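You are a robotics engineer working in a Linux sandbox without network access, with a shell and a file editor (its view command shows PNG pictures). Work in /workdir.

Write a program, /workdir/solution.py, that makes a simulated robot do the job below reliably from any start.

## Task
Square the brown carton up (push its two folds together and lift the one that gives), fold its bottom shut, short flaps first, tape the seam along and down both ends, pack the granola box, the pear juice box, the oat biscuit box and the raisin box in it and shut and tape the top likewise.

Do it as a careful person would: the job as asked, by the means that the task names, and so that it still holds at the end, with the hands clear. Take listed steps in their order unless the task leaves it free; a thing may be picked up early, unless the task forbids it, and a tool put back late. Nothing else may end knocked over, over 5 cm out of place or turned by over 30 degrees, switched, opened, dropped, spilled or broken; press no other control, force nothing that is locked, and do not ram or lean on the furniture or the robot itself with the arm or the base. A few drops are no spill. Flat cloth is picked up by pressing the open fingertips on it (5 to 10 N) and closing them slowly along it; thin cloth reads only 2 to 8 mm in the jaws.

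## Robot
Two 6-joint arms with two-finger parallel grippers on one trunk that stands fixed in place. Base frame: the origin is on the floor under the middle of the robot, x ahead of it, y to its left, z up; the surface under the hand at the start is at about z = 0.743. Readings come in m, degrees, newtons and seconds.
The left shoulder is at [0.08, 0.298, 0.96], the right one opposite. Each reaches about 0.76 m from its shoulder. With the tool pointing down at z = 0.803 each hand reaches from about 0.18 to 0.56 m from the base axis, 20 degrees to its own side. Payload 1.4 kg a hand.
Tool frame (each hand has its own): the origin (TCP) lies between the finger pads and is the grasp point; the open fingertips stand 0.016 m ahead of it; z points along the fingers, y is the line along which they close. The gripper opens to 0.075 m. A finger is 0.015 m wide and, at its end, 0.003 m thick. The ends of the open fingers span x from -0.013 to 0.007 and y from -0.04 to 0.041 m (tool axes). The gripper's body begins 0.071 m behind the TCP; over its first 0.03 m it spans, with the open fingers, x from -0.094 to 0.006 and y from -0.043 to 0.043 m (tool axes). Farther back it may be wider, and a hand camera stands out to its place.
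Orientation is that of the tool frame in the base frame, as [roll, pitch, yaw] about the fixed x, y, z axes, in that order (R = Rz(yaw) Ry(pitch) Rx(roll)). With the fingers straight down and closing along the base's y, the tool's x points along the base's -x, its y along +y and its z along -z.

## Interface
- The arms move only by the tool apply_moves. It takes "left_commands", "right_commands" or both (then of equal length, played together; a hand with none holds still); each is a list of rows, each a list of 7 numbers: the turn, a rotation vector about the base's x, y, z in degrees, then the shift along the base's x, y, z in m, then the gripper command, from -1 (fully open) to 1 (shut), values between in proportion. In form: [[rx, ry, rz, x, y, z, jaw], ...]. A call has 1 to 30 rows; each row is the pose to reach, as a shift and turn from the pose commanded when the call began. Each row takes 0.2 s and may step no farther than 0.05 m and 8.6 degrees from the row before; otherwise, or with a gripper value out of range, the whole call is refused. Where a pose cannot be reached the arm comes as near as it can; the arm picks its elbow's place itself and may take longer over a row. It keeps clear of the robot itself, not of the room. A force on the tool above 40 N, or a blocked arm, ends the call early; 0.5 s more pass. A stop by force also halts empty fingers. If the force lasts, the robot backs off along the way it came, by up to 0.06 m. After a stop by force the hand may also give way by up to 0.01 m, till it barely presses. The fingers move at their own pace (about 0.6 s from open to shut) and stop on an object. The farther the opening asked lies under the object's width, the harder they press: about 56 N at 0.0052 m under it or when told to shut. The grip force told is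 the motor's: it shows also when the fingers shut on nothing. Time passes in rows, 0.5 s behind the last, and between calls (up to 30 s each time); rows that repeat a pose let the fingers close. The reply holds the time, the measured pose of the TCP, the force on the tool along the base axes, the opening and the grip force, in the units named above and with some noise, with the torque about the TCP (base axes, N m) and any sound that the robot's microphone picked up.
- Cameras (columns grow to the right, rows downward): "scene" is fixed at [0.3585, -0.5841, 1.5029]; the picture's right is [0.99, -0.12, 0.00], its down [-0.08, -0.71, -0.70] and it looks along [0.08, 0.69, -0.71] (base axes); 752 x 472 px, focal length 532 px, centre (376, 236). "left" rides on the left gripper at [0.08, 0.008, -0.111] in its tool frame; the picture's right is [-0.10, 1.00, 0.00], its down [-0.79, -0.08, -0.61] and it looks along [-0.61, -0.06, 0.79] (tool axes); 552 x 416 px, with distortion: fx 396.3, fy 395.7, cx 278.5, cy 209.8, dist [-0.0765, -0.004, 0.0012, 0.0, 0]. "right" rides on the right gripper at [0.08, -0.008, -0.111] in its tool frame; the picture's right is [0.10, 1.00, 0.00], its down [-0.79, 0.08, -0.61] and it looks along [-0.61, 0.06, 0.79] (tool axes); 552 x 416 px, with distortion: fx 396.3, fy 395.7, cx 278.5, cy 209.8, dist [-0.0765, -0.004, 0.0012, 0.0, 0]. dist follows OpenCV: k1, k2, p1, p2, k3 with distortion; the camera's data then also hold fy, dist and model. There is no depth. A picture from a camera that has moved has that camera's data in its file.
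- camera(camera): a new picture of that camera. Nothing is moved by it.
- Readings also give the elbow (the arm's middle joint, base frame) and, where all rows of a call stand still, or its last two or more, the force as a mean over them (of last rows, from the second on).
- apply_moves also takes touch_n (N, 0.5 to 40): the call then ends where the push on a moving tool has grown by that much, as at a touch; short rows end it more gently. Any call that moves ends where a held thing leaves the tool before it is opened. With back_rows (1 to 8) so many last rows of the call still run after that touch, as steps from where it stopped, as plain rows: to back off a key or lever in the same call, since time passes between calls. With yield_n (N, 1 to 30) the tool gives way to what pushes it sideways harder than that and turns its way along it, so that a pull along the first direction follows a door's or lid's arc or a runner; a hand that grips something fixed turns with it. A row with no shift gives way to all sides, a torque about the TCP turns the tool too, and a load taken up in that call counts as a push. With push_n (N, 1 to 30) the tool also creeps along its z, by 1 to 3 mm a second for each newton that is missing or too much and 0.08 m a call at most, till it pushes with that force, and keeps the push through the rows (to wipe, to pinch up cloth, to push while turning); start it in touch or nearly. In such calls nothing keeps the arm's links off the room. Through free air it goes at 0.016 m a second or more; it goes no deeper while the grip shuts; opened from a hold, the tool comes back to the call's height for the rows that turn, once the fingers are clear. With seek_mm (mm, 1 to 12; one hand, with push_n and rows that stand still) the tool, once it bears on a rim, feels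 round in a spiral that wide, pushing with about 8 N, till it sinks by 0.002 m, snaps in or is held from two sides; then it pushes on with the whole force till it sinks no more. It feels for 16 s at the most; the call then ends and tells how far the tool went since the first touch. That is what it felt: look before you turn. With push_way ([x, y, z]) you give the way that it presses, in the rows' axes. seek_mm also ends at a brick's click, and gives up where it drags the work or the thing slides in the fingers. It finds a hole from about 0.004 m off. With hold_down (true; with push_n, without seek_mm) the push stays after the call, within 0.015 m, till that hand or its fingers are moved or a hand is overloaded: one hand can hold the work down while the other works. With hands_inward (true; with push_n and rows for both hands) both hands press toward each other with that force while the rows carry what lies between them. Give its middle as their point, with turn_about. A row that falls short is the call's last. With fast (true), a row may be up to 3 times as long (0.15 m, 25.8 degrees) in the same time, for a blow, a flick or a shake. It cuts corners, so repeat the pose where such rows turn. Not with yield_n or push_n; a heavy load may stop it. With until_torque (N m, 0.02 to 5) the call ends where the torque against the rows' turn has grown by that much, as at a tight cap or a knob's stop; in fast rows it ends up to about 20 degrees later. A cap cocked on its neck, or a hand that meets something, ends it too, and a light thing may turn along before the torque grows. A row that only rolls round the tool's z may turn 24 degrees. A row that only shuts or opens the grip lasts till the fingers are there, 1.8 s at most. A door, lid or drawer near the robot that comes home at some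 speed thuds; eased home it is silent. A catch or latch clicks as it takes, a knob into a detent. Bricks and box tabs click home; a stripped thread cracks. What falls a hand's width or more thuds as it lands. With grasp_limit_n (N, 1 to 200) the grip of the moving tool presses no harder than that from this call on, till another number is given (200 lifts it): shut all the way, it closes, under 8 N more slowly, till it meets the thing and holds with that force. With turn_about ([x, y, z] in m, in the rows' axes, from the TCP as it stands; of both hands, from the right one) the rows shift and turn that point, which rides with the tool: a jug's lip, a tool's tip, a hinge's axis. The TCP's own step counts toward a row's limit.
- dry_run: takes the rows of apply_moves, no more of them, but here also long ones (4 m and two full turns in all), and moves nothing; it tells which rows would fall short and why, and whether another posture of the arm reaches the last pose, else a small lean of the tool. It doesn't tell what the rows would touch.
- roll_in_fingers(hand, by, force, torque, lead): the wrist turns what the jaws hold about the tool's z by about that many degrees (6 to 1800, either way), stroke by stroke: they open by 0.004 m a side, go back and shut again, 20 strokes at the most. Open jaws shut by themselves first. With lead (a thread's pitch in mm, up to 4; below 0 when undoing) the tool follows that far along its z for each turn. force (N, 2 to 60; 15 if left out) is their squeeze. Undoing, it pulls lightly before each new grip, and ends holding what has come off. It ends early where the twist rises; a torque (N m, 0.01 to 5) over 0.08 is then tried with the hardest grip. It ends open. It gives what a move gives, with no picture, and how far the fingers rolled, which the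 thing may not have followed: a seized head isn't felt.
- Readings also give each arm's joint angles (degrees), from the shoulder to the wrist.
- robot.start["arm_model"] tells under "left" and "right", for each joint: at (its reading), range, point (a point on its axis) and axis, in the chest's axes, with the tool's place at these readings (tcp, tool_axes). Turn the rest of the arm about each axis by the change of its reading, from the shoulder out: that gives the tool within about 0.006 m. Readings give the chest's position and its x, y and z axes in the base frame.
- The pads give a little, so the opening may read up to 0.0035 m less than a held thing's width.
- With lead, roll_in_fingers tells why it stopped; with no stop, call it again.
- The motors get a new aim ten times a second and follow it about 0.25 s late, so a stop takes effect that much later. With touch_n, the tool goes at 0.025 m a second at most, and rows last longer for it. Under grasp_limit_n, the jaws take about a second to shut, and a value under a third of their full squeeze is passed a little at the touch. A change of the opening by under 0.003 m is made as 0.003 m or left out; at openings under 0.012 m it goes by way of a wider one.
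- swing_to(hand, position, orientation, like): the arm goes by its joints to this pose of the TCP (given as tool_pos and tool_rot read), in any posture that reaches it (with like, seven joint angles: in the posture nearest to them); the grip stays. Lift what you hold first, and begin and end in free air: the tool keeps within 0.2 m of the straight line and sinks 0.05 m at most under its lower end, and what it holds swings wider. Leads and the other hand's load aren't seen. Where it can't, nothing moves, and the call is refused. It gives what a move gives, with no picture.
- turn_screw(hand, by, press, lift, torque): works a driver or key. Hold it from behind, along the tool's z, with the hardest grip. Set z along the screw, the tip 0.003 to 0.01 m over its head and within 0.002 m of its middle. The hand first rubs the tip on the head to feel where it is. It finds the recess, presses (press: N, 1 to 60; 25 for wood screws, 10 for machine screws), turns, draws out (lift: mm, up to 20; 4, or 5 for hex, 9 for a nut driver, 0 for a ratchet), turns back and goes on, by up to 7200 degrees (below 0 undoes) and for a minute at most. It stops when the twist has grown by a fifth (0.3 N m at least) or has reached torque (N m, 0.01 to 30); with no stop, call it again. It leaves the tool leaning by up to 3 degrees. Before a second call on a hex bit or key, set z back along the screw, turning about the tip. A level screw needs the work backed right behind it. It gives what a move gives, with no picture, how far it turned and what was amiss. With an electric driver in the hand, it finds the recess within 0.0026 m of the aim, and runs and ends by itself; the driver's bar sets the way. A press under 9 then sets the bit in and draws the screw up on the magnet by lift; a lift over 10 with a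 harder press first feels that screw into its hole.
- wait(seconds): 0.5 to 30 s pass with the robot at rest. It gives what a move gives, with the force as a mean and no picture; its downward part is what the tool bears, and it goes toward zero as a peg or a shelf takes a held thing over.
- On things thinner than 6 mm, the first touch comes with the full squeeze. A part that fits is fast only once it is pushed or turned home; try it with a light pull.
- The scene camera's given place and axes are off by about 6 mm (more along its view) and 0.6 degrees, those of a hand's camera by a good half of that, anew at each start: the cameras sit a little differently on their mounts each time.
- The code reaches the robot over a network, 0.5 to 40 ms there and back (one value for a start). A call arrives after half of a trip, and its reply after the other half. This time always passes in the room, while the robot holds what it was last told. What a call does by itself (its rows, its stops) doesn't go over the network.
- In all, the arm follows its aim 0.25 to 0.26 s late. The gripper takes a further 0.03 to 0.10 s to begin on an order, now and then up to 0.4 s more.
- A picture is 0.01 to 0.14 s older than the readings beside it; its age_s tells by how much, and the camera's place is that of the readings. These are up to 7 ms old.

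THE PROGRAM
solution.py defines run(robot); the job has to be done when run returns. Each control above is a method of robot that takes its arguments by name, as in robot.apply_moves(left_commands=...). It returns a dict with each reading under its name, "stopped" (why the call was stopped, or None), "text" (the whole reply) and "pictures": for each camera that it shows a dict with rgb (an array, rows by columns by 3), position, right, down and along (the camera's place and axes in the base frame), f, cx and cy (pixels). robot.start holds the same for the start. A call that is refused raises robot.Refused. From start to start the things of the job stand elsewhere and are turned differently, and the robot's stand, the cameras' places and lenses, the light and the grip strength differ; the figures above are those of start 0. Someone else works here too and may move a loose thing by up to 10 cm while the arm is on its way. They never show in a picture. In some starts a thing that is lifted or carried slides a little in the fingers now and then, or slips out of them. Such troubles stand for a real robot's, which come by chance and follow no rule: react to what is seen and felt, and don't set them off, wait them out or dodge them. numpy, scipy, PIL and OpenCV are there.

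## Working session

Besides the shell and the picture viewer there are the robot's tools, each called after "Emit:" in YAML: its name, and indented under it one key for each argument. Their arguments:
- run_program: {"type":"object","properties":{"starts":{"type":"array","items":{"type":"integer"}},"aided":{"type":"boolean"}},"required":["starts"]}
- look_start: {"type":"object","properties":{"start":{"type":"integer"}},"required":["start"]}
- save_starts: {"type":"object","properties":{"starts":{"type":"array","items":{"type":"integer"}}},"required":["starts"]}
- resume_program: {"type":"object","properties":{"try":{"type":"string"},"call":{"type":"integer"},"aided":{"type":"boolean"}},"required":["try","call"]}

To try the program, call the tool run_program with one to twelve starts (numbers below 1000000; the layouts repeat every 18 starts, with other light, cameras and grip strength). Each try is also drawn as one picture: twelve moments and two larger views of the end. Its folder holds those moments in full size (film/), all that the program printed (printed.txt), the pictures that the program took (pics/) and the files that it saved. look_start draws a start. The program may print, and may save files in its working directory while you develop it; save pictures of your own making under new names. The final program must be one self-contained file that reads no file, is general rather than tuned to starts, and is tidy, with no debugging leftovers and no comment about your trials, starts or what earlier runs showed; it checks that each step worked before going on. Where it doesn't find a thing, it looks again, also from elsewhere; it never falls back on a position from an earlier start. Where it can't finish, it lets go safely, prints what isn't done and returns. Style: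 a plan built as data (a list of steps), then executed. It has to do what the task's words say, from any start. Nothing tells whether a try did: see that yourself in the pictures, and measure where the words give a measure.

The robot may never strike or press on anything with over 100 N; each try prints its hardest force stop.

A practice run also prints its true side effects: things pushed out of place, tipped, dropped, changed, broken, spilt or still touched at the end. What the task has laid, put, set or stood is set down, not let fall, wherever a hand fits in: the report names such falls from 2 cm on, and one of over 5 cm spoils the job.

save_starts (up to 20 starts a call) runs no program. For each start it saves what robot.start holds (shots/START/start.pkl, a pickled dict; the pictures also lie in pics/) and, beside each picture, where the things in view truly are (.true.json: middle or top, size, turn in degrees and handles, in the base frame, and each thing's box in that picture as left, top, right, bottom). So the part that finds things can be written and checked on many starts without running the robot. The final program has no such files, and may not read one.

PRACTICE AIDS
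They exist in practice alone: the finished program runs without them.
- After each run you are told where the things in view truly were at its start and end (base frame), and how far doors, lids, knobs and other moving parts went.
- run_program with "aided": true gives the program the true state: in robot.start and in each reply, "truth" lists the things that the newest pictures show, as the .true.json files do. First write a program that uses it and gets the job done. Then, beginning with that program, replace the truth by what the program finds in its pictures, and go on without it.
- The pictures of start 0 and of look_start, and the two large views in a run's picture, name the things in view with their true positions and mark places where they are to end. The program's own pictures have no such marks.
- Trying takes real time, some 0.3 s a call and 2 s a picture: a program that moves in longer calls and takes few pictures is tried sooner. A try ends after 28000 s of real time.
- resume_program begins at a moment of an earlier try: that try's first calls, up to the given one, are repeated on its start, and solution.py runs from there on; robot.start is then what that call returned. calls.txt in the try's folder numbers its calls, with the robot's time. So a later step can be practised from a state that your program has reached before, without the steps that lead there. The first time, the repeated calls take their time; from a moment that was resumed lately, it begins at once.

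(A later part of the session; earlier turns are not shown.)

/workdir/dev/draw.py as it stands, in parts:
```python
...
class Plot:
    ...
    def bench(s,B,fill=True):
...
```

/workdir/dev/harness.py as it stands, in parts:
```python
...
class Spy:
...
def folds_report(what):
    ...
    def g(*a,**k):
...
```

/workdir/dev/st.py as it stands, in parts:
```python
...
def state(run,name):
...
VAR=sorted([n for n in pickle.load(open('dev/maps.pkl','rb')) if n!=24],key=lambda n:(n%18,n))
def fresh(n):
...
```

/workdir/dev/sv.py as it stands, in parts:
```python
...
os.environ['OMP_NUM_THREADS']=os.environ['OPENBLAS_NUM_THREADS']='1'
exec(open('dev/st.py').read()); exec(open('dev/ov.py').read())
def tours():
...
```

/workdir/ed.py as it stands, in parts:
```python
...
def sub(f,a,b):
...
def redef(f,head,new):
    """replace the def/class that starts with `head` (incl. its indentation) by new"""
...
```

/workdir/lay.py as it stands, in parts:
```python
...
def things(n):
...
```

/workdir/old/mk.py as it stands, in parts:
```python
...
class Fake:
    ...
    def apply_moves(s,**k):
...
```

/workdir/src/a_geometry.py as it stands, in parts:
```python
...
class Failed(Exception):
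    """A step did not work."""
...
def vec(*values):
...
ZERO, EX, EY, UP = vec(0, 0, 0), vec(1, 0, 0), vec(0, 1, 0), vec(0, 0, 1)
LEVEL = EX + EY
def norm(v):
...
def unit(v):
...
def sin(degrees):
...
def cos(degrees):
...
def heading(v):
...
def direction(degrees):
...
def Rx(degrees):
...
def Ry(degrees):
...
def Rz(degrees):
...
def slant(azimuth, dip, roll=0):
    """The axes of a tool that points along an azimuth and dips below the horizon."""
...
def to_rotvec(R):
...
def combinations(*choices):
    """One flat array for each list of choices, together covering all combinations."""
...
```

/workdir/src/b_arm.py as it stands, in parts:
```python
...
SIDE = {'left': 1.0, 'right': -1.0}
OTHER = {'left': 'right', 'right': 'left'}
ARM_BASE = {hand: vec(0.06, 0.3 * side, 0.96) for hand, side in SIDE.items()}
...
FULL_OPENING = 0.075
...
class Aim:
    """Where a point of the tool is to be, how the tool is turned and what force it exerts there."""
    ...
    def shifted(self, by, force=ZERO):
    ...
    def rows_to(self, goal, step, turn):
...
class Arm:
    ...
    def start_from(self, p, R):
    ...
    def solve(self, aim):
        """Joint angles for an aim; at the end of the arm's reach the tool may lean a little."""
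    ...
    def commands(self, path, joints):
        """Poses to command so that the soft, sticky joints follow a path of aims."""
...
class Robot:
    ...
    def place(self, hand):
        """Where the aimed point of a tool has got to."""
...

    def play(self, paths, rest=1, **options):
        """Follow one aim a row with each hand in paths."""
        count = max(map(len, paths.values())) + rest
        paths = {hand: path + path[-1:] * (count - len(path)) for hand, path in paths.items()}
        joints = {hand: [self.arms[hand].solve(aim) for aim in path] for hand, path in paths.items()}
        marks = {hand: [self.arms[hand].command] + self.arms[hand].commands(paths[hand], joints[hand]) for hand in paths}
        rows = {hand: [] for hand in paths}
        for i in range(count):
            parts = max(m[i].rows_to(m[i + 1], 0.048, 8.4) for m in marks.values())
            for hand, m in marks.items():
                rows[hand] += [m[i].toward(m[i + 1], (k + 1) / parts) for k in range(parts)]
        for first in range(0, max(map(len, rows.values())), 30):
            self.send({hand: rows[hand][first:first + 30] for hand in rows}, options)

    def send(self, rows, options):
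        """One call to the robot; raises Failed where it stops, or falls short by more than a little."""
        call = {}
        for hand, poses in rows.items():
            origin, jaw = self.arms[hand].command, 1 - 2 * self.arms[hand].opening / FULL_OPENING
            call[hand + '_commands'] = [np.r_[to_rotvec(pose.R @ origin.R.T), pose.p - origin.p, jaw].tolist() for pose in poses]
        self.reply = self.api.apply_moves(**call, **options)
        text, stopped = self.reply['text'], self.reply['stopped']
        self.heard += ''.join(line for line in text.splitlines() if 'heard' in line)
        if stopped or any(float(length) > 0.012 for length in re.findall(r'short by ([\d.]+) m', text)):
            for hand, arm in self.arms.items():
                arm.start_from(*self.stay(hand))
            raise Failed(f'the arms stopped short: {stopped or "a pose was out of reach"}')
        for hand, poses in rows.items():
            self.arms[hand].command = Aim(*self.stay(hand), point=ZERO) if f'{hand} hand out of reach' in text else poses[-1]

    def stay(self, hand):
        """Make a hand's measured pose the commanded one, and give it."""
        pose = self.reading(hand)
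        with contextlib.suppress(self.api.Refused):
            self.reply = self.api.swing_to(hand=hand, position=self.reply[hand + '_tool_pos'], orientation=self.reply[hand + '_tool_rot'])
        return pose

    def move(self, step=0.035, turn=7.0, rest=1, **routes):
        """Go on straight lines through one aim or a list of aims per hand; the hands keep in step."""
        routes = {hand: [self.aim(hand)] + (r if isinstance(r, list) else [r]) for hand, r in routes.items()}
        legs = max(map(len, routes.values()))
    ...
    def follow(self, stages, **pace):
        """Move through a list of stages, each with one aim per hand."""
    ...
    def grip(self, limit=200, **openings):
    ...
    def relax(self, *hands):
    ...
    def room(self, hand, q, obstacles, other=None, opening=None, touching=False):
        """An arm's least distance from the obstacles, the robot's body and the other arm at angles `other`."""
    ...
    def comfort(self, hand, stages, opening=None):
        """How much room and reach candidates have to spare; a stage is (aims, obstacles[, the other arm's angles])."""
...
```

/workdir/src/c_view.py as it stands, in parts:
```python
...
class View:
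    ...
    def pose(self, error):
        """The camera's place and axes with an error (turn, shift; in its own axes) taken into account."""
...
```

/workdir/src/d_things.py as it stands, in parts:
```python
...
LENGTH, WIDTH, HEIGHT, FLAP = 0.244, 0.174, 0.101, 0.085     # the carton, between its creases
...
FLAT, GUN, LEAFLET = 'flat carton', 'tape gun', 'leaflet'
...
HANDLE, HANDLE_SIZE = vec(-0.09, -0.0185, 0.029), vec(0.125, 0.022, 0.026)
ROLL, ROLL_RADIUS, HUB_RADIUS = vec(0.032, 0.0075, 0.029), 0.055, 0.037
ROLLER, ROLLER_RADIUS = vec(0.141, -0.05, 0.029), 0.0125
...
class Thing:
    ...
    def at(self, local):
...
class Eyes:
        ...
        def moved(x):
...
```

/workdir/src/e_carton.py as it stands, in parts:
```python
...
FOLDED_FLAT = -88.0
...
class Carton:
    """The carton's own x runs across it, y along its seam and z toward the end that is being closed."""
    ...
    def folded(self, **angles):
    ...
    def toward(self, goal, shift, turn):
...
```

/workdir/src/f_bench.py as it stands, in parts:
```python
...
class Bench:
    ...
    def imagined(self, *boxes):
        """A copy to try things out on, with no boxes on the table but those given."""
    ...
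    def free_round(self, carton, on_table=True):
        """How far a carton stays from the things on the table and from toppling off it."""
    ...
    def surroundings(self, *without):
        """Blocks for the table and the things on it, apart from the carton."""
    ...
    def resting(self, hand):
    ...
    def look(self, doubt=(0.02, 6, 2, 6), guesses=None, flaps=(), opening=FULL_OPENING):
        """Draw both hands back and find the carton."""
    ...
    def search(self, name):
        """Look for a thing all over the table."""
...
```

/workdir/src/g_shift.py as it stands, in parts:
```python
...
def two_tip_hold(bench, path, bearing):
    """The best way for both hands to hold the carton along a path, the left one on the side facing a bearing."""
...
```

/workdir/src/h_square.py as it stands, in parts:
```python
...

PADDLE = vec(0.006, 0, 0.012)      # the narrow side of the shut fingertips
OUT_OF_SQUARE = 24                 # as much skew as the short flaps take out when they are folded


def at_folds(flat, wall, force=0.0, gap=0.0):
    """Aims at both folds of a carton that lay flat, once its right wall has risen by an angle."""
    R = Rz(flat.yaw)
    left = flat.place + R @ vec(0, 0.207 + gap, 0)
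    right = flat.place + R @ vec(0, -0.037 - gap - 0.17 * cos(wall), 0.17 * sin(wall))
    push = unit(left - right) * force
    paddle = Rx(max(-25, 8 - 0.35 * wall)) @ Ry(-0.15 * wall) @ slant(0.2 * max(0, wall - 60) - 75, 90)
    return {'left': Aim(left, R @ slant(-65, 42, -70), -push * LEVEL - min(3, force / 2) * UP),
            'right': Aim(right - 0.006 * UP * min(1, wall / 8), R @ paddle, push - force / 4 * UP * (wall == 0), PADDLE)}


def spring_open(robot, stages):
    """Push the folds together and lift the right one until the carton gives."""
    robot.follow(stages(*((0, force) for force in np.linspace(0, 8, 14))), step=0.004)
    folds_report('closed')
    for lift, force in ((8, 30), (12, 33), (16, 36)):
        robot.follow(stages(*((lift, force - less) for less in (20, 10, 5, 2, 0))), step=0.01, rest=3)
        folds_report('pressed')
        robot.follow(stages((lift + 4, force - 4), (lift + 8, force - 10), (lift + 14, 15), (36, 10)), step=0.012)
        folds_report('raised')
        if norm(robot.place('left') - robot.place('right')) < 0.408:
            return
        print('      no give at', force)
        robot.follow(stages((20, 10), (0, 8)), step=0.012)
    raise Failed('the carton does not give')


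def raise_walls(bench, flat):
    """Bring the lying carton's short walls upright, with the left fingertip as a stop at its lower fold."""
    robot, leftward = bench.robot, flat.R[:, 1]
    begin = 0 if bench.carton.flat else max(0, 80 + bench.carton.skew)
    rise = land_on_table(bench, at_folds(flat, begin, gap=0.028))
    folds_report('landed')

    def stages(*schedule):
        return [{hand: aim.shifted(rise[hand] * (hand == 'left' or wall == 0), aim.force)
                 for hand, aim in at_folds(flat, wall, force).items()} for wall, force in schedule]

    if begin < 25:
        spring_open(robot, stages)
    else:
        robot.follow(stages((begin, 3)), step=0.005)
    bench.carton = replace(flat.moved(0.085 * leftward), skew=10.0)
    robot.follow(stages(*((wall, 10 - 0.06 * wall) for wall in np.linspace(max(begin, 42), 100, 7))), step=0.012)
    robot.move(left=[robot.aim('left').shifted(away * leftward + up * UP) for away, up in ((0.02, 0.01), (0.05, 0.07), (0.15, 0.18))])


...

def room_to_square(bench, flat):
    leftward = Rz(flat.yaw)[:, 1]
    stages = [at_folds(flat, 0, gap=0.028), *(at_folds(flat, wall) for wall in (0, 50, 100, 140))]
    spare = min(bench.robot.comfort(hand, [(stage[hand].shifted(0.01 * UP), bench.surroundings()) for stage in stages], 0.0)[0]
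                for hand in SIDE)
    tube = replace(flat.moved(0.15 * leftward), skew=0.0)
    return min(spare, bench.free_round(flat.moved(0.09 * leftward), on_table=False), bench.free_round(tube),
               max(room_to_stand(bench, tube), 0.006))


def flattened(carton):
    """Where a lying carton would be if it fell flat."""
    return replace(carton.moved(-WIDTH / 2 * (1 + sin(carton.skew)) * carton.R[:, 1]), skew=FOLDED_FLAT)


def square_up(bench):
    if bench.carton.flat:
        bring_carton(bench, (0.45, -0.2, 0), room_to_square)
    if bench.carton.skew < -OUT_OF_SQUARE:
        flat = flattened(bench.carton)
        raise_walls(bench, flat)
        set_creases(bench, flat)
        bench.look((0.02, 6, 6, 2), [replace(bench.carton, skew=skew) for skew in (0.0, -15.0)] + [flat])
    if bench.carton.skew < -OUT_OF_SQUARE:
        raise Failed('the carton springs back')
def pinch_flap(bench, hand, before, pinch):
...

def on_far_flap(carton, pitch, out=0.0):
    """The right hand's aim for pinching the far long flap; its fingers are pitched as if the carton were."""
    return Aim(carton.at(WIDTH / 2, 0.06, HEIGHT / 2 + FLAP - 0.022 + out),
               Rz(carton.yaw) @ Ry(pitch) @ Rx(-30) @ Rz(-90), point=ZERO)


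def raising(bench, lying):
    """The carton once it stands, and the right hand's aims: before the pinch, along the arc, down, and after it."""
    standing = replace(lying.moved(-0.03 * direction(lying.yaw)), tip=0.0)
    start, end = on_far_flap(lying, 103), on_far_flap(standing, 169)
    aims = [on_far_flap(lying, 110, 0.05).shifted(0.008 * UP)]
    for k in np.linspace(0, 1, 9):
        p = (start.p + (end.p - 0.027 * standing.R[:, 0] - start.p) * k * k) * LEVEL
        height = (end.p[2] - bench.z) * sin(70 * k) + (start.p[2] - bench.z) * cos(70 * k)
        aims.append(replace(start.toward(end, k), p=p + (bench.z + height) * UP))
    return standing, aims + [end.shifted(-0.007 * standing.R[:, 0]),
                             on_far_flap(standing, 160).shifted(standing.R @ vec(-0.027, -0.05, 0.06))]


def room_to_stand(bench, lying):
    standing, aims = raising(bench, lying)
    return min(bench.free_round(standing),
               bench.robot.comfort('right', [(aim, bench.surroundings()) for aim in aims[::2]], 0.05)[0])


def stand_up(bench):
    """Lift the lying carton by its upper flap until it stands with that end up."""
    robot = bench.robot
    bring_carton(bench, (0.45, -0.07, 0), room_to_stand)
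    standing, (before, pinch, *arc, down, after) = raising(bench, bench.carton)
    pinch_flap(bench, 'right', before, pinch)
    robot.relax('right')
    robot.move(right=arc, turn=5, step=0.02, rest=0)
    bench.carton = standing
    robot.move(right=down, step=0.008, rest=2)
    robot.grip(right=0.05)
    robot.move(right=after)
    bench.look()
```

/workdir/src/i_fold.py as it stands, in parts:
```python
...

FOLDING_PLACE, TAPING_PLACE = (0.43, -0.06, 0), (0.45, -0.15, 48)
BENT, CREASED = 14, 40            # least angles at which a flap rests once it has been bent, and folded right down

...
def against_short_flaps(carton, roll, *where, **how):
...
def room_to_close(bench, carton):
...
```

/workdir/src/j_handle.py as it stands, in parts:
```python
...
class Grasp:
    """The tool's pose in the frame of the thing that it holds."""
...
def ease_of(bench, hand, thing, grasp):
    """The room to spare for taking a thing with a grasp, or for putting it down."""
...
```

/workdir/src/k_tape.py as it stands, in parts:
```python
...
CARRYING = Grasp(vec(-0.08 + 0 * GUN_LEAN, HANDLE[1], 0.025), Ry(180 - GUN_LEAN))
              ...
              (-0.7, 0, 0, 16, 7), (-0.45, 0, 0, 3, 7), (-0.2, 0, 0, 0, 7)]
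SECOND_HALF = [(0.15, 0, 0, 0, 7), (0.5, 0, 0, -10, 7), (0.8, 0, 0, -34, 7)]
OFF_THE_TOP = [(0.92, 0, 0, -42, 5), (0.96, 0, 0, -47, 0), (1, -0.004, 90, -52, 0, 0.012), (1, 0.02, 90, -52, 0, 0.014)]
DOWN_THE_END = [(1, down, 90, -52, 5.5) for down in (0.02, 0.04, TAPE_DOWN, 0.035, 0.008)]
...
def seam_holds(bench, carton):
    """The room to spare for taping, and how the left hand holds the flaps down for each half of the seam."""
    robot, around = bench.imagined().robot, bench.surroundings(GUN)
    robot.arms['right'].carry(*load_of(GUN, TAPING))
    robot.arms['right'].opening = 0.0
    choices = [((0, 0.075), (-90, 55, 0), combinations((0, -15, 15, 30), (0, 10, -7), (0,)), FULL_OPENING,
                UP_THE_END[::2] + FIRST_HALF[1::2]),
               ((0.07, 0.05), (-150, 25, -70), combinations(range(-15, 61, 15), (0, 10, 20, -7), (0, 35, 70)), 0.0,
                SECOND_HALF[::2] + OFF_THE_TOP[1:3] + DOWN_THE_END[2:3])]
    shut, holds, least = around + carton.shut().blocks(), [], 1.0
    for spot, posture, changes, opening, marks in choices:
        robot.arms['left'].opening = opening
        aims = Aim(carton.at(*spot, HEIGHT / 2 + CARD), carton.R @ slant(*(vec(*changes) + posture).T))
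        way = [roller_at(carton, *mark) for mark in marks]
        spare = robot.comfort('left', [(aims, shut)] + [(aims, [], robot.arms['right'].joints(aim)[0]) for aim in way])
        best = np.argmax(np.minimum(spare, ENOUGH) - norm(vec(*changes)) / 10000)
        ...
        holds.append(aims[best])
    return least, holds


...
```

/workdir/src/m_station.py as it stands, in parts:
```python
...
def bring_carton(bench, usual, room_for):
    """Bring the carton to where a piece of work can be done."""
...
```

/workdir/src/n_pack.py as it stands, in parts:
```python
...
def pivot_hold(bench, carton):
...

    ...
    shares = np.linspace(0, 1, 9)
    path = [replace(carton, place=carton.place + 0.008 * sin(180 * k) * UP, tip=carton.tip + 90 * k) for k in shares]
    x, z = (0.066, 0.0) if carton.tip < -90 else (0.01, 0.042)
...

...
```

View /workdir/v/a.png

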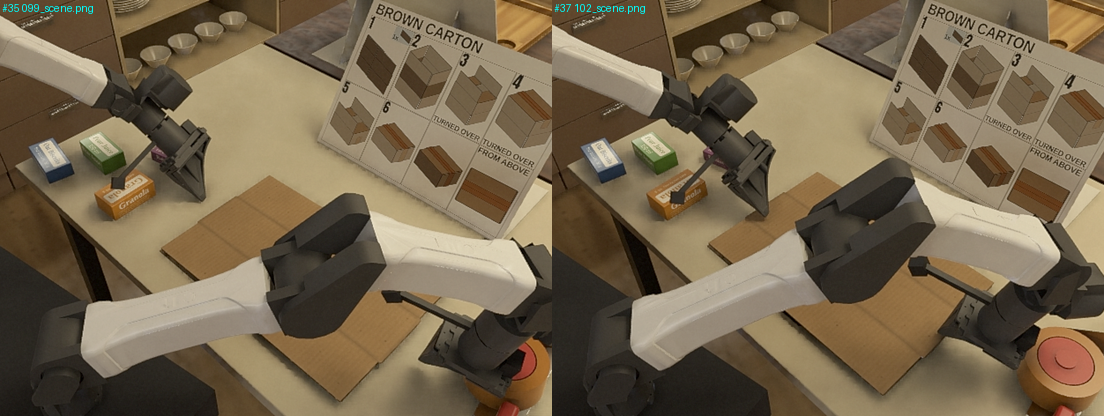

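```bash
cd /workdir
python3 - <<'E'
exec(open('ed.py').read())
# --- arm: go on after a harmless stop
redef('b','    def play(','''
    def play(self, paths, rest=1, **options):
        """Follow one aim a row with each hand in paths."""
        count = max(map(len, paths.values())) + rest
        paths = {hand: path + path[-1:] * (count - len(path)) for hand, path in paths.items()}
        joints = {hand: [self.arms[hand].solve(aim) for aim in path] for hand, path in paths.items()}
        ahead = {hand: self.arms[hand].commands(paths[hand], joints[hand]) for hand in paths}
        while any(ahead.values()):
            marks, rows = {hand: [self.arms[hand].command] + ahead[hand] for hand in paths}, {hand: [] for hand in paths}
            for i in range(max(map(len, ahead.values()))):
                parts = max(m[i].rows_to(m[i + 1], 0.048, 8.4) for m in marks.values())
                for hand, m in marks.items():
                    rows[hand] += [m[i].toward(m[i + 1], (k + 1) / parts) for k in range(parts)]
            done = self.send({hand: rows[hand][:30] for hand in paths}, options)
            ahead = {hand: rows[hand][done:] for hand in paths}
''')
redef('b','    def send(','''
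    def send(self, rows, options):
        """One call to the robot; gives how many rows were played.

        It raises Failed where the arms fall short or stop, unless a flap has merely slipped from between empty jaws.
        """
        call = {}
        for hand, poses in rows.items():
            origin, jaw = self.arms[hand].command, 1 - 2 * self.arms[hand].opening / FULL_OPENING
            call[hand + '_commands'] = [np.r_[to_rotvec(pose.R @ origin.R.T), pose.p - origin.p, jaw].tolist() for pose in poses]
        self.reply = self.api.apply_moves(**call, **options)
        text, stopped = self.reply['text'], self.reply['stopped']
        self.heard += ''.join(line for line in text.splitlines() if 'heard' in line)
        slipped = re.search(r'row (\\d+) \\((\\w+) hand\\): the held thing left', stopped or '')
        if slipped and not self.arms[slipped[2]].weight:
            for hand, arm in self.arms.items():
                arm.command = Aim(*self.stay(hand), point=ZERO)
            return int(slipped[1])
        if stopped or any(float(length) > 0.012 for length in re.findall(r'short by ([\\d.]+) m', text)):
            for hand, arm in self.arms.items():
                arm.start_from(*self.stay(hand))
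            raise Failed(f'the arms stopped short: {stopped or "a pose was out of reach"}')
        for hand, poses in rows.items():
            self.arms[hand].command = Aim(*self.stay(hand), point=ZERO) if f'{hand} hand out of reach' in text else poses[-1]
        return max(map(len, rows.values()))
''')
# --- taping
sub('k',"SECOND_HALF = [(0.15, 0, 0, 0, 7), (0.5, 0, 0, -10, 7), (0.8, 0, 0, -34, 7)]\nOFF_THE_TOP = [(0.92, 0, 0, -42, 5), (0.96, 0, 0, -47, 0), (1, -0.004, 90, -52, 0, 0.012), (1, 0.02, 90, -52, 0, 0.014)]",
"SECOND_HALF = [(0.15, 0, 0, 0, 7), (0.42, 0, 0, -9, 7), (0.64, 0, 0, -26, 7)]\nOFF_THE_TOP = [(0.8, 0, 0, -35, 7), (0.92, 0, 0, -42, 5), (0.96, 0, 0, -47, 0),\n               (1, -0.004, 90, -52, 0, 0.012), (1, 0.02, 90, -52, 0, 0.014)]")
sub('k',"SECOND_HALF[::2] + OFF_THE_TOP[1:3]","SECOND_HALF[::2] + OFF_THE_TOP[2:4]")
# --- squaring
redef('h','def at_folds(','''
def at_folds(flat, wall, force=0.0, gap=0.0):
    """Aims at both folds of a carton that lay flat, once its right wall has risen by an angle."""
    R = Rz(flat.yaw)
    left = flat.place + R @ vec(0, 0.207, 0)
    right = flat.place + R @ vec(0, -0.037 - gap - 0.17 * cos(wall), 0.17 * sin(wall))
    push = unit(left - right) * force
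    paddle = Rx(max(-25, 8 - 0.35 * wall)) @ Ry(-0.15 * wall) @ slant(0.2 * max(0, wall - 60) - 75, 90)
    return {'left': Aim(left, R @ slant(-65, 42, -70), -push * LEVEL - 7 * UP),
            'right': Aim(right - 0.006 * UP * min(1, wall / 8), R @ paddle, push - 4 * UP * (wall == 0), PADDLE)}
''')
redef('h','def spring_open(','''
def spring_open(robot, stages):
    """Push the folds together and lift the right one until the carton gives."""
    def span():
        return norm(robot.place('left') - robot.place('right'))

    robot.follow(stages(*((0, force) for force in np.linspace(0, 8, 14))), step=0.004)
    folds_report('closed')
    at_first = span()
    if at_first < 0.38:
        raise Failed('the fingertips miss the folds')
    for lift, force in ((8, 30), (12, 33), (16, 36)):
        robot.follow(stages(*((lift, force - less) for less in (20, 10, 5, 2, 0))), step=0.01, rest=3)
        folds_report('pressed')
        robot.follow(stages((lift + 4, force - 4), (lift + 8, force - 10), (lift + 14, 15), (36, 10)), step=0.012)
        folds_report('raised')
        if span() < 0.33:
            raise Failed('a fingertip slips off its fold')
        if span() < at_first - 0.009:
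            return
        print('      no give at', force)
        robot.follow(stages((20, 10), (0, 8)), step=0.012)
    raise Failed('the carton does not give')
''')
sub('h',"at_folds(flat, begin, gap=0.028))","at_folds(flat, begin, gap=RUN_UP))")
sub('h',"OUT_OF_SQUARE = 24 ","RUN_UP = 0.035                     # how far the right hand comes, pushing the carton up to the left one at the last\nOUT_OF_SQUARE = 24 ")
redef('h','def room_to_square(','''
def flattened(carton):
    """Where a lying carton would be if it fell flat and were pushed a little to the left."""
    return replace(carton.moved((0.012 - WIDTH / 2 * (1 + sin(carton.skew))) * carton.R[:, 1]), skew=FOLDED_FLAT)


def room_to_square(bench, carton):
    flat, leftward = flattened(carton), carton.R[:, 1]
    tube = replace(flat.moved(0.15 * leftward), skew=0.0)
    stages = [at_folds(flat, 0, gap=RUN_UP), *(at_folds(flat, wall) for wall in (0, 50, 100, 140))]
    spare = min(*(bench.robot.comfort(hand, [(stage[hand].shifted(-0.01 * UP), bench.surroundings()[1:]) for stage in stages], 0.0)[0]
                  for hand in SIDE), bench.free_round(flat.moved(0.09 * leftward), on_table=False), bench.free_round(tube))
    return spare if spare < 0 else min(spare, max(room_to_stand(bench, tube), 0.002))
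''')
s=open('src/h_square.py').read()
old='''def flattened(carton):
    """Where a lying carton would be if it fell flat."""
    return replace(carton.moved(-WIDTH / 2 * (1 + sin(carton.skew)) * carton.R[:, 1]), skew=FOLDED_FLAT)


'''
assert old in s; open('src/h_square.py','w').write(s.replace(old,''))
redef('h','def on_far_flap(','''
def on_far_flap(carton, hand, pitch, out=0.0):
    """A hand's aim for pinching the far long flap; its fingers are pitched as if the carton were."""
    side = SIDE[hand]
    return Aim(carton.at(WIDTH / 2, -0.06 * side, HEIGHT / 2 + FLAP - 0.022 + out),
               Rz(carton.yaw) @ Ry(pitch) @ Rx(30 * side) @ Rz(90 * side), point=ZERO)
''')
redef('h','def raising(','''
def raising(hand, lying, standing):
    """A hand's aims for standing the carton up: before the pinch, along the arc, down, and after it."""
    start, end, z = on_far_flap(lying, hand, 103), on_far_flap(standing, hand, 169), lying.place[2]
    aims = [on_far_flap(lying, hand, 110, 0.05).shifted(0.008 * UP)]
    for k in np.linspace(0, 1, 9):
        p = (start.p + (end.p - 0.027 * standing.R[:, 0] - start.p) * k * k) * LEVEL
        aims.append(replace(start.toward(end, k), p=p + (z + (end.p[2] - z) * sin(70 * k) + (start.p[2] - z) * cos(70 * k)) * UP))
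    return aims + [end.shifted(-0.007 * standing.R[:, 0]),
                   on_far_flap(standing, hand, 160).shifted(standing.R @ vec(-0.027, 0.05 * SIDE[hand], 0.06))]


def plan_raising(bench, lying):
    """The room to spare, the hand that stands the carton up, and where: as near as may be to where it is folded."""
    nearest = replace(lying.moved(-0.03 * direction(lying.yaw)), tip=0.0)
    wanted, best = replace(nearest, place=vec(*FOLDING_PLACE[:2], bench.z), yaw=0.0), (-1.0, None, None)
    for share, hand in itertools.product((1, 0.5, 0), ('right', 'left')):
        standing = nearest.toward(wanted, share, share)
        around, other = bench.surroundings(), bench.robot.arms[OTHER[hand]].joints(bench.resting(OTHER[hand]))[0]
        spare = min(bench.free_round(standing), bench.free_round(replace(lying.toward(standing, 0.4, 0.4), tip=lying.tip)) + 0.005,
                    bench.robot.comfort(hand, [(aim, around, other) for aim in raising(hand, lying, standing)[::2]], 0.05)[0])
        best = max(best, (spare, hand, standing), key=lambda option: option[0])
        if spare > 0.016:
            break
    return best
''')
redef('h','def room_to_stand(','''
def room_to_stand(bench, lying):
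    return plan_raising(bench, lying)[0]
''')
redef('h','def stand_up(','''
def stand_up(bench):
    """Lift the lying carton by its upper flap until it stands with that end up."""
    robot = bench.robot
    if bench.carton.tip:
        bring_carton(bench, (bench.carton.place[0], -0.07, 0), room_to_stand)
        _, hand, standing = plan_raising(bench, bench.carton)
        before, pinch, *arc, down, after = raising(hand, bench.carton, standing)
        pinch_flap(bench, hand, before, pinch)
        robot.relax(hand)
        bench.carton = standing
        robot.move(turn=5, step=0.02, rest=0, **{hand: arc})
        robot.move(step=0.008, rest=2, **{hand: down})
        robot.grip(**{hand: 0.05})
        robot.move(**{hand: after})
        bench.look()
    if bench.carton.tip:
        raise Failed('the carton still lies on its side')
''')
sub('i',"FOLDING_PLACE, TAPING_PLACE = (0.43, -0.06, 0), (0.45, -0.15, 48)\n","")
sub('h',"PADDLE = vec","FOLDING_PLACE, TAPING_PLACE = (0.43, -0.06, 0), (0.43, -0.15, 46)      # x, y and yaw that suit the arms\nPADDLE = vec")
sub('n',"0.008 * sin(180 * k)","0.02 * sin(180 * k)")
E
cat > /tmp/t.py <<'E'
exec(open('dev/st.py').read())
import time
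B,T=state('086_start4','square'); b=B.imagined()
for yaw in (-15,0,15):
    print('yaw',yaw)
    for x in (.34,.37,.40,.43,.47,.51,.55):
        o=[]
        for y in (-.25,-.2,-.15,-.1,-.05,0,.05,.1):
            s,h,st=plan_raising(b,replace(B.carton,place=vec(x,y,B.z),yaw=yaw)); o.append('%3.0f%s'%(s*1000,h[0]))
        print(x,*o)
t=time.time(); plan_raising(b,replace(B.carton,place=vec(.3,-.2,B.z))); print(time.time()-t)
B,T=state('086_start16','longs'); b=B.imagined()
for x in (.39,.42,.45,.48):
  for y in (-.19,-.15,-.11):
    o=[]
    for yaw in (30,38,46,54):
        c=replace(B.carton,place=vec(x,y,B.z),yaw=yaw)
        o.append('%3.0f /%3.0f %3.0f %3.0f |'%(1000*room_to_close(b,c),*[1000*two_tip_hold(b,[c],k)[0] for k in (90,0,180)]))
    print(x,y,*o)
print(B.things[GUN],B.things.keys())
E
NOFAKE=1 python3 mk.py p 4; python3 /tmp/t.py
```

```text
yaw -15
0.34 -47r  -4r   7r   0r  -6r -13r -20r -27r
0.37 -17r  -2r  12r  12r  11r   4r  -2r -28r
0.4 -24r  19r  23r  18r  12r  12r  12r -12r
0.43 -24r  22r  38r  32r  26r  13r  12r   8r
0.47 -19r  26r  31r  20r  12r  12r  12r  12r
0.51  -0r  21r  12r  12r  12r  12r  12r  12r
0.55  12r  12r  12r  12r  12r  12r  12r   8r
yaw 0
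0.34  -2r -36r -14r   2r  -5r -11r -18r -25r
0.37 -10r  -9r  -7r  11r  11r   6r  -1r  -7r
0.4 -17r -14r -11r  20r  14r  12r  12r  10r
0.43 -21r -14r -11r  25r  24r  12r  12r  12r
0.47 -20r  -8r  -6r  17r  12r  12r  12r  18l
0.51  -9r -32r   5r  12r  12r  12r  12r  12r
0.55  -6r   3r  12r  12r  12r  12r  12r  12r
yaw 15
0.34 -38r -24r -12r  -6r  -1r  -8r -15r -22r
0.37 -16r -52l -18r -10r   4r   9r   3r  -4r
0.4 -50r -52l -21r -11r   3r  12r  12r  12r
0.43 -11r -31r -22r  -9r   5r  12r  12r  14l
0.47 -14r -20r -15r  -1r   9r  12r  12r  27l
0.51  -5r  -9r  -3r -12r  12r  12r  12r  12r
0.55   2r  -0r   4r  12r  12r  12r  12r  12r
0.029371976852416992
0.39 -0.19  -2 / 14   5  -1 |  16 / 12  15  -2 |  17 /  7  15  -2 |   7 /  6  20  -5 |
0.39 -0.15  -1 / 16   8  -0 |  16 / 14  15  -3 |  21 /  7  18  -4 |  21 /  7  20  -4 |
0.39 -0.11  -1 / 17   8 -25 |  11 / 16  15 -10 |  21 / 13  20  -7 |  21 /  7  20  -2 |
0.42 -0.19  -1 / 14   5  -2 |  16 /  7   7  -1 |  17 /  7  15  -1 |   6 / -1  20  -5 |
0.42 -0.15  -1 / 16   5 -23 |  10 / 13  15  -3 |  17 /  7  15 -13 |  21 /  6  20  -1 |
0.42 -0.11  -1 / 17   5 -35 |  -1 / 16  15 -21 |  17 /  7  15 -13 |  21 /  7  20 -12 |
0.45 -0.19  -1 / 13  -5 -13 |  10 /  7   5  -1 |  16 /  7  15 -10 |   6 / -1  15  -5 |
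0.45 -0.15  -0 / 16   5 -31 |   0 /  9   5 -15 |  16 /  7  15 -11 |  17 / -0  15 -11 |
0.45 -0.11  -1 / 16   5 -61 |  -0 / 16   8 -38 |  16 /  7  15 -12 |  21 /  7  17 -12 |
0.48 -0.19  -1 / 13  -5 -25 |   2 /  7   5 -12 |  16 / -1   5  -8 | -25 / -0  15  -5 |
0.48 -0.15  -1 / 16  -5 -57 |  -4 /  7   5 -22 |  16 /  7   6 -12 | -12 / -1  15  -5 |
0.48 -0.11  -1 / 16  -5 -88 |  -0 /  8   5 -60 |  15 /  7  12 -19 |   2 / -0  15 -12 |
Thing(name='tape gun', place=array([ 0.445, -0.762,  0.734]), yaw=np.float64(22.142569069577252)) dict_keys(['granola box', 'pear juice box', 'oat biscuit box', 'raisin box', 'tape gun', 'leaflet'])
```

```bash
cd /workdir && cat > /tmp/t.py <<'E'
exec(open('dev/st.py').read())
B,T=state('086_start4','square'); b=B.imagined()
for hand in SIDE:
  for x,y in ((.43,-.15),(.43,-.2),(.39,-.11)):
    c=replace(B.carton,place=vec(x,y,B.z),yaw=0); st=replace(c,tip=0.,place=vec(.43,-.06,B.z))
    A=raising(hand,c,st)
    print(hand,x,y,*['%s %.0f %.0f |'%(B.robot.arms[hand].joints(a)[0].round().astype(int),B.robot.arms[hand].joints(a)[1],1000*B.robot.room(hand,B.robot.arms[hand].joints(a)[0],b.surroundings())) for a in (A[0],A[2],A[10])])
for n in (16,23):
    B=fresh(n); g=B.things[GUN]; print(n,g, norm((g.at(HANDLE)-ARM_BASE['right'])*LEVEL), heading(g.at(HANDLE)-ARM_BASE['right']))
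    for x in (-.11,-.08,-.06):
        L=np.arange(-50,51,10.)
        print(x,(ease_of(B,'right',g,Grasp(vec(x+0*L,HANDLE[1],.025),Ry(180-L)))*1000).round(),(ease_of(B,'right',g,Grasp(vec(x+0*L,HANDLE[1],.025),Ry(180-L)@Rz(180)))*1000).round())
for n in VAR:
    B=fresh(n); g=B.things[GUN]; print(n,g.place[:2],'%.0f'%g.yaw,'%.0f'%(1000*ease_of(B,'right',g,CARRYING).max()),end=' | ')
print(HANDLE,HANDLE_SIZE,ROLL,ROLLER)
E
python3 /tmp/t.py 2>&1 | grep -v "^ *>" | tail -30
```

```text
left 0.43 -0.15 [-84  42 100 -27 -48  58] 40 30 | [-77  39  96 -22 -42  60] 46 77 | [-42  64  14  73  16  45] -26 85 |
left 0.43 -0.2 [-84  51  82 -18 -49  58] 39 30 | [-78  49  78 -13 -43  60] 45 77 | [-42  64  14  73  16  45] -26 85 |
left 0.39 -0.11 [-88  34 112 -30 -52  55] 36 7 | [-81  31 110 -26 -45  58] 43 62 | [-42  64  14  73  16  45] -26 85 |
right 0.43 -0.15 [ 73 -10 173 -50  39 -66] 2 -11 | [ 58 -14 165 -40  24 -71] 10 2 | [ 31  49  37  69 -20 -58] 6 108 |
right 0.43 -0.2 [ 66 -30 182 -41  33 -69] -7 -54 | [ 48 -29 172 -34  15 -75] 3 -25 | [ 31  49  37  69 -20 -58] 6 108 |
right 0.39 -0.11 [ 87  -3 165 -43  52 -57] 10 7 | [ 72 -10 160 -37  38 -65] 15 35 | [ 31  49  37  69 -20 -58] 6 108 |
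16 Thing(name='tape gun', place=array([ 0.382, -0.779,  0.733]), yaw=np.float64(172.99313015360391)) 0.6272378317806776 -48.756573253209815
-0.11 [ -46.  -39.  -35.  -34.  -60.  -99. -139. -179. -219. -257. -293.] [   2.  -20.  -58.  -98. -138. -178. -217. -254. -288. -320. -348.]
-0.08 [ -41.  -34.  -30.  -29.  -36.  -73. -112. -151. -190. -228. -263.] [  10.   -3.  -34.  -73. -112. -150. -188. -224. -258. -290. -318.]
-0.06 [ -37.  -30.  -26.  -26.  -27.  -57.  -95. -133. -171. -209. -244.] [  14.    3.  -19.  -56.  -94. -132. -169. -205. -239. -270. -297.]
23 Thing(name='tape gun', place=array([ 0.32 , -0.658,  0.735]), yaw=np.float64(165.68227953780413)) 0.5045965661805079 -45.85068505104716
-0.11 [ -64.  -58.  -54.  -54.  -55.  -58.  -63.  -68.  -85. -126. -164.] [  14.   39.   42.   40.    3.  -41.  -84. -124. -161. -194. -224.]
-0.08 [ -59.  -52.  -49.  -49.  -50.  -54.  -59.  -65.  -72.  -94. -131.] [  14.   39.   42.   40.   33.  -12.  -52.  -92. -128. -161. -191.]
-0.06 [ -54.  -48.  -45.  -45.  -47.  -51.  -56.  -63.  -70.  -78. -110.] [  14.   39.   42.   40.   40.   10.  -31.  -70. -107. -139. -169.]
0 [ 0.715 -0.335] 24 23 | 1 [ 0.422 -0.518] 3 40 | 19 [ 0.301 -0.695] 2 42 | 2 [ 0.485 -0.596] 9 43 | 3 [ 0.412 -0.729] 2 42 | Traceback (most recent call last):
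  File "/tmp/t.py", line 14, in <module>
    B=fresh(n); g=B.things[GUN]; print(n,g.place[:2],'%.0f'%g.yaw,'%.0f'%(1000*ease_of(B,'right',g,CARRYING).max()),end=' | ')
                  ~~~~~~~~^^^^^
KeyError: 'tape gun'
```

```bash
cd /workdir && sed -n 1,75p src/d_things.py
```

```text
# ---------------------------------------------------------------- the things and how they look

LENGTH, WIDTH, HEIGHT, FLAP = 0.244, 0.174, 0.101, 0.085     # the carton, between its creases
CARD = 0.0035
FLAT, GUN, LEAFLET = 'flat carton', 'tape gun', 'leaflet'
BOXES = ['granola box', 'pear juice box', 'oat biscuit box', 'raisin box']
SIZE = {'granola box': vec(0.095, 0.055, 0.036), 'pear juice box': vec(0.09, 0.05, 0.036),
        'oat biscuit box': vec(0.10, 0.052, 0.03), 'raisin box': vec(0.07, 0.048, 0.024),
        FLAT: vec(0.41, 0.27, 0.013), GUN: vec(0.307, 0.125, 0.058), LEAFLET: vec(0.42, 0.193, 0.265)}
# Parts of the gun as it lies on its side: x runs from the handle to the head, y toward the roll.
HANDLE, HANDLE_SIZE = vec(-0.09, -0.0185, 0.029), vec(0.125, 0.022, 0.026)
ROLL, ROLL_RADIUS, HUB_RADIUS = vec(0.032, 0.0075, 0.029), 0.055, 0.037
ROLLER, ROLLER_RADIUS = vec(0.141, -0.05, 0.029), 0.0125
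# Lowest and highest tones, measured from the tone of the table.
COLOUR = {'table': [(-0.45, -0.06, -0.075), (0.3, 0.075, 0.1)],
          'card': [(-1.9, 0.08, 0.05), (0.0, 0.36, 0.5)],
          FLAT: [(-0.85, 0.11, 0.12), (-0.1, 0.27, 0.38)],
          GUN: [(-2, 0.29, -0.16), (0.3, 2, 0.15)],
          'granola box': [(-2, 0.2, 0.66), (0.3, 0.6, 2)],
          'pear juice box': [(-2, -1, 0.1), (0.3, -0.16, 2)],
          'oat biscuit box': [(-2, -1, -1), (0.3, -0.15, -0.32)],
          'raisin box': [(-2, 0.22, -1.2), (0.3, 1.2, -0.24)]}


def looks_like(name, tones):
    low, high = COLOUR[name]
    return np.all((tones > low) & (tones < high), axis=-1)


def cuboid(block):
    """The top and the four sides of a block."""
    x, y, z = (block.R * block.size).T
    low = block.centre - (x + y + z) / 2
    return np.array([panel(low + z, x, y), panel(low, x, z), panel(low, y, z), panel(low + y, x, z), panel(low + x, y, z)])


def rim(centre, radius):
    """A level circle, made of narrow panels."""
    corners = [centre + 1.01 * radius * Rz(a)[:, 0] for a in np.linspace(0, 360, 17)]
    return np.array([panel(a, b - a, 0.0005 * np.cross(UP, unit(b - a))) for a, b in zip(corners, corners[1:])])


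@dataclass
class Thing:
    """Something that lies on the table; place is the middle of its underside."""
    name: str
    place: np.ndarray
    yaw: float

    def at(self, local):
        return self.place + local @ Rz(self.yaw).T

    def blocks(self):
        size, R = SIZE[self.name], Rz(self.yaw)
        if self.name == GUN:
            return [Block(self.at(HANDLE), R, HANDLE_SIZE), Block(self.at(ROLL), R, vec(0.1, 0.1, 0.058)),
                    Block(self.at(ROLLER + vec(-0.025, 0.015, 0)), R, vec(0.075, 0.055, 0.058))]
        if self.name == LEAFLET:
            return [Block(self.at(vec(0, -0.02, 0.13)), R @ Rx(-30), vec(0.42, 0.01, 0.305)),
                    Block(self.at(vec(0, 0.04, 0.07)), R, vec(0.36, 0.11, 0.14))]
        return [Block(self.at(UP * size / 2), R, size)]

    def panels(self):
        if self.name == FLAT:
            return self.at(np.array([panel(vec(-0.205, -0.132, 0.007), vec(0.166, 0, 0.005), 0.264 * EY),
                                     panel(vec(-0.033, -0.1355, 0.013), 0.236 * EX, 0.271 * EY)]))
        if self.name == LEAFLET:
            return self.at(panel(vec(-0.21, -0.0965, 0.003), 0.42 * EX, vec(0, 0.153, 0.26)))[None]
        if self.name == GUN:
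            rims = [rim(self.at(ROLL + 0.025 * UP), radius) for radius in (ROLL_RADIUS, HUB_RADIUS)]
            return np.concatenate([cuboid(self.blocks()[0]), *rims])
        return cuboid(self.blocks()[0])

    def covers(self, points, margin=0.0):
```

```bash
cd /workdir && cat > /tmp/t.py <<'E'
exec(open('dev/st.py').read())
c=Carton(ZERO,tip=0.,skew=0.,based=True)
zs,us=combinations(np.linspace(-.071,.016,30),np.linspace(0,1,12)); xs=.007+us*(-.017-(0.016-zs)*.58)
px,py=combinations(np.linspace(-.094,.006,30),np.linspace(-.043,.043,20))
for roll in (0,10,20,28,35):
    o=[]
    for ang,r in ((25,.068),(54,.058),(72,.055),(92,.05)):
        a=against_short_flaps(c,roll,ang,r)['left']; w=lambda P:a.tcp+P@a.R.T-c.centre-UP*HEIGHT/2
        ins=lambda P:P[(abs(P[:,1])<.119)&(P[:,2]<.086)]
        I,O,P=ins(w(vec(xs,.0375,zs))),ins(w(vec(xs,-.0375,zs))),w(vec(px,py,-.071)); P=P[(abs(P[:,0]+.087)<.006)&(P[:,2]<.086)]
        o.append('%d: in %3.0f out %3.0f palm %3.0f |'%(ang,(I[:,0].min()+.085)*1000,(-.089-O[:,0].max())*1000 if len(O) else 99,(P[:,1].min()-.119)*1000 if len(P) else 99))
    print(roll,*o)
E
python3 /tmp/t.py
```

```text
0 25: in  41 out  14 palm  99 | 54: in  33 out  14 palm  10 | 72: in  30 out  14 palm  -6 | 92: in  31 out  14 palm -15 |
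10 25: in  40 out   9 palm  99 | 54: in  32 out   9 palm   9 | 72: in  29 out   9 palm  -5 | 92: in  30 out   9 palm -15 |
20 25: in  37 out   4 palm  99 | 54: in  30 out   3 palm  10 | 72: in  27 out   3 palm  -6 | 92: in  28 out   3 palm -16 |
28 25: in  36 out   4 palm  99 | 54: in  28 out  -4 palm  10 | 72: in  26 out  -4 palm  -5 | 92: in  26 out  -4 palm -14 |
35 25: in  36 out  99 palm  99 | 54: in  28 out -11 palm   9 | 72: in  25 out -12 palm  -6 | 92: in  26 out -13 palm -15 |
```

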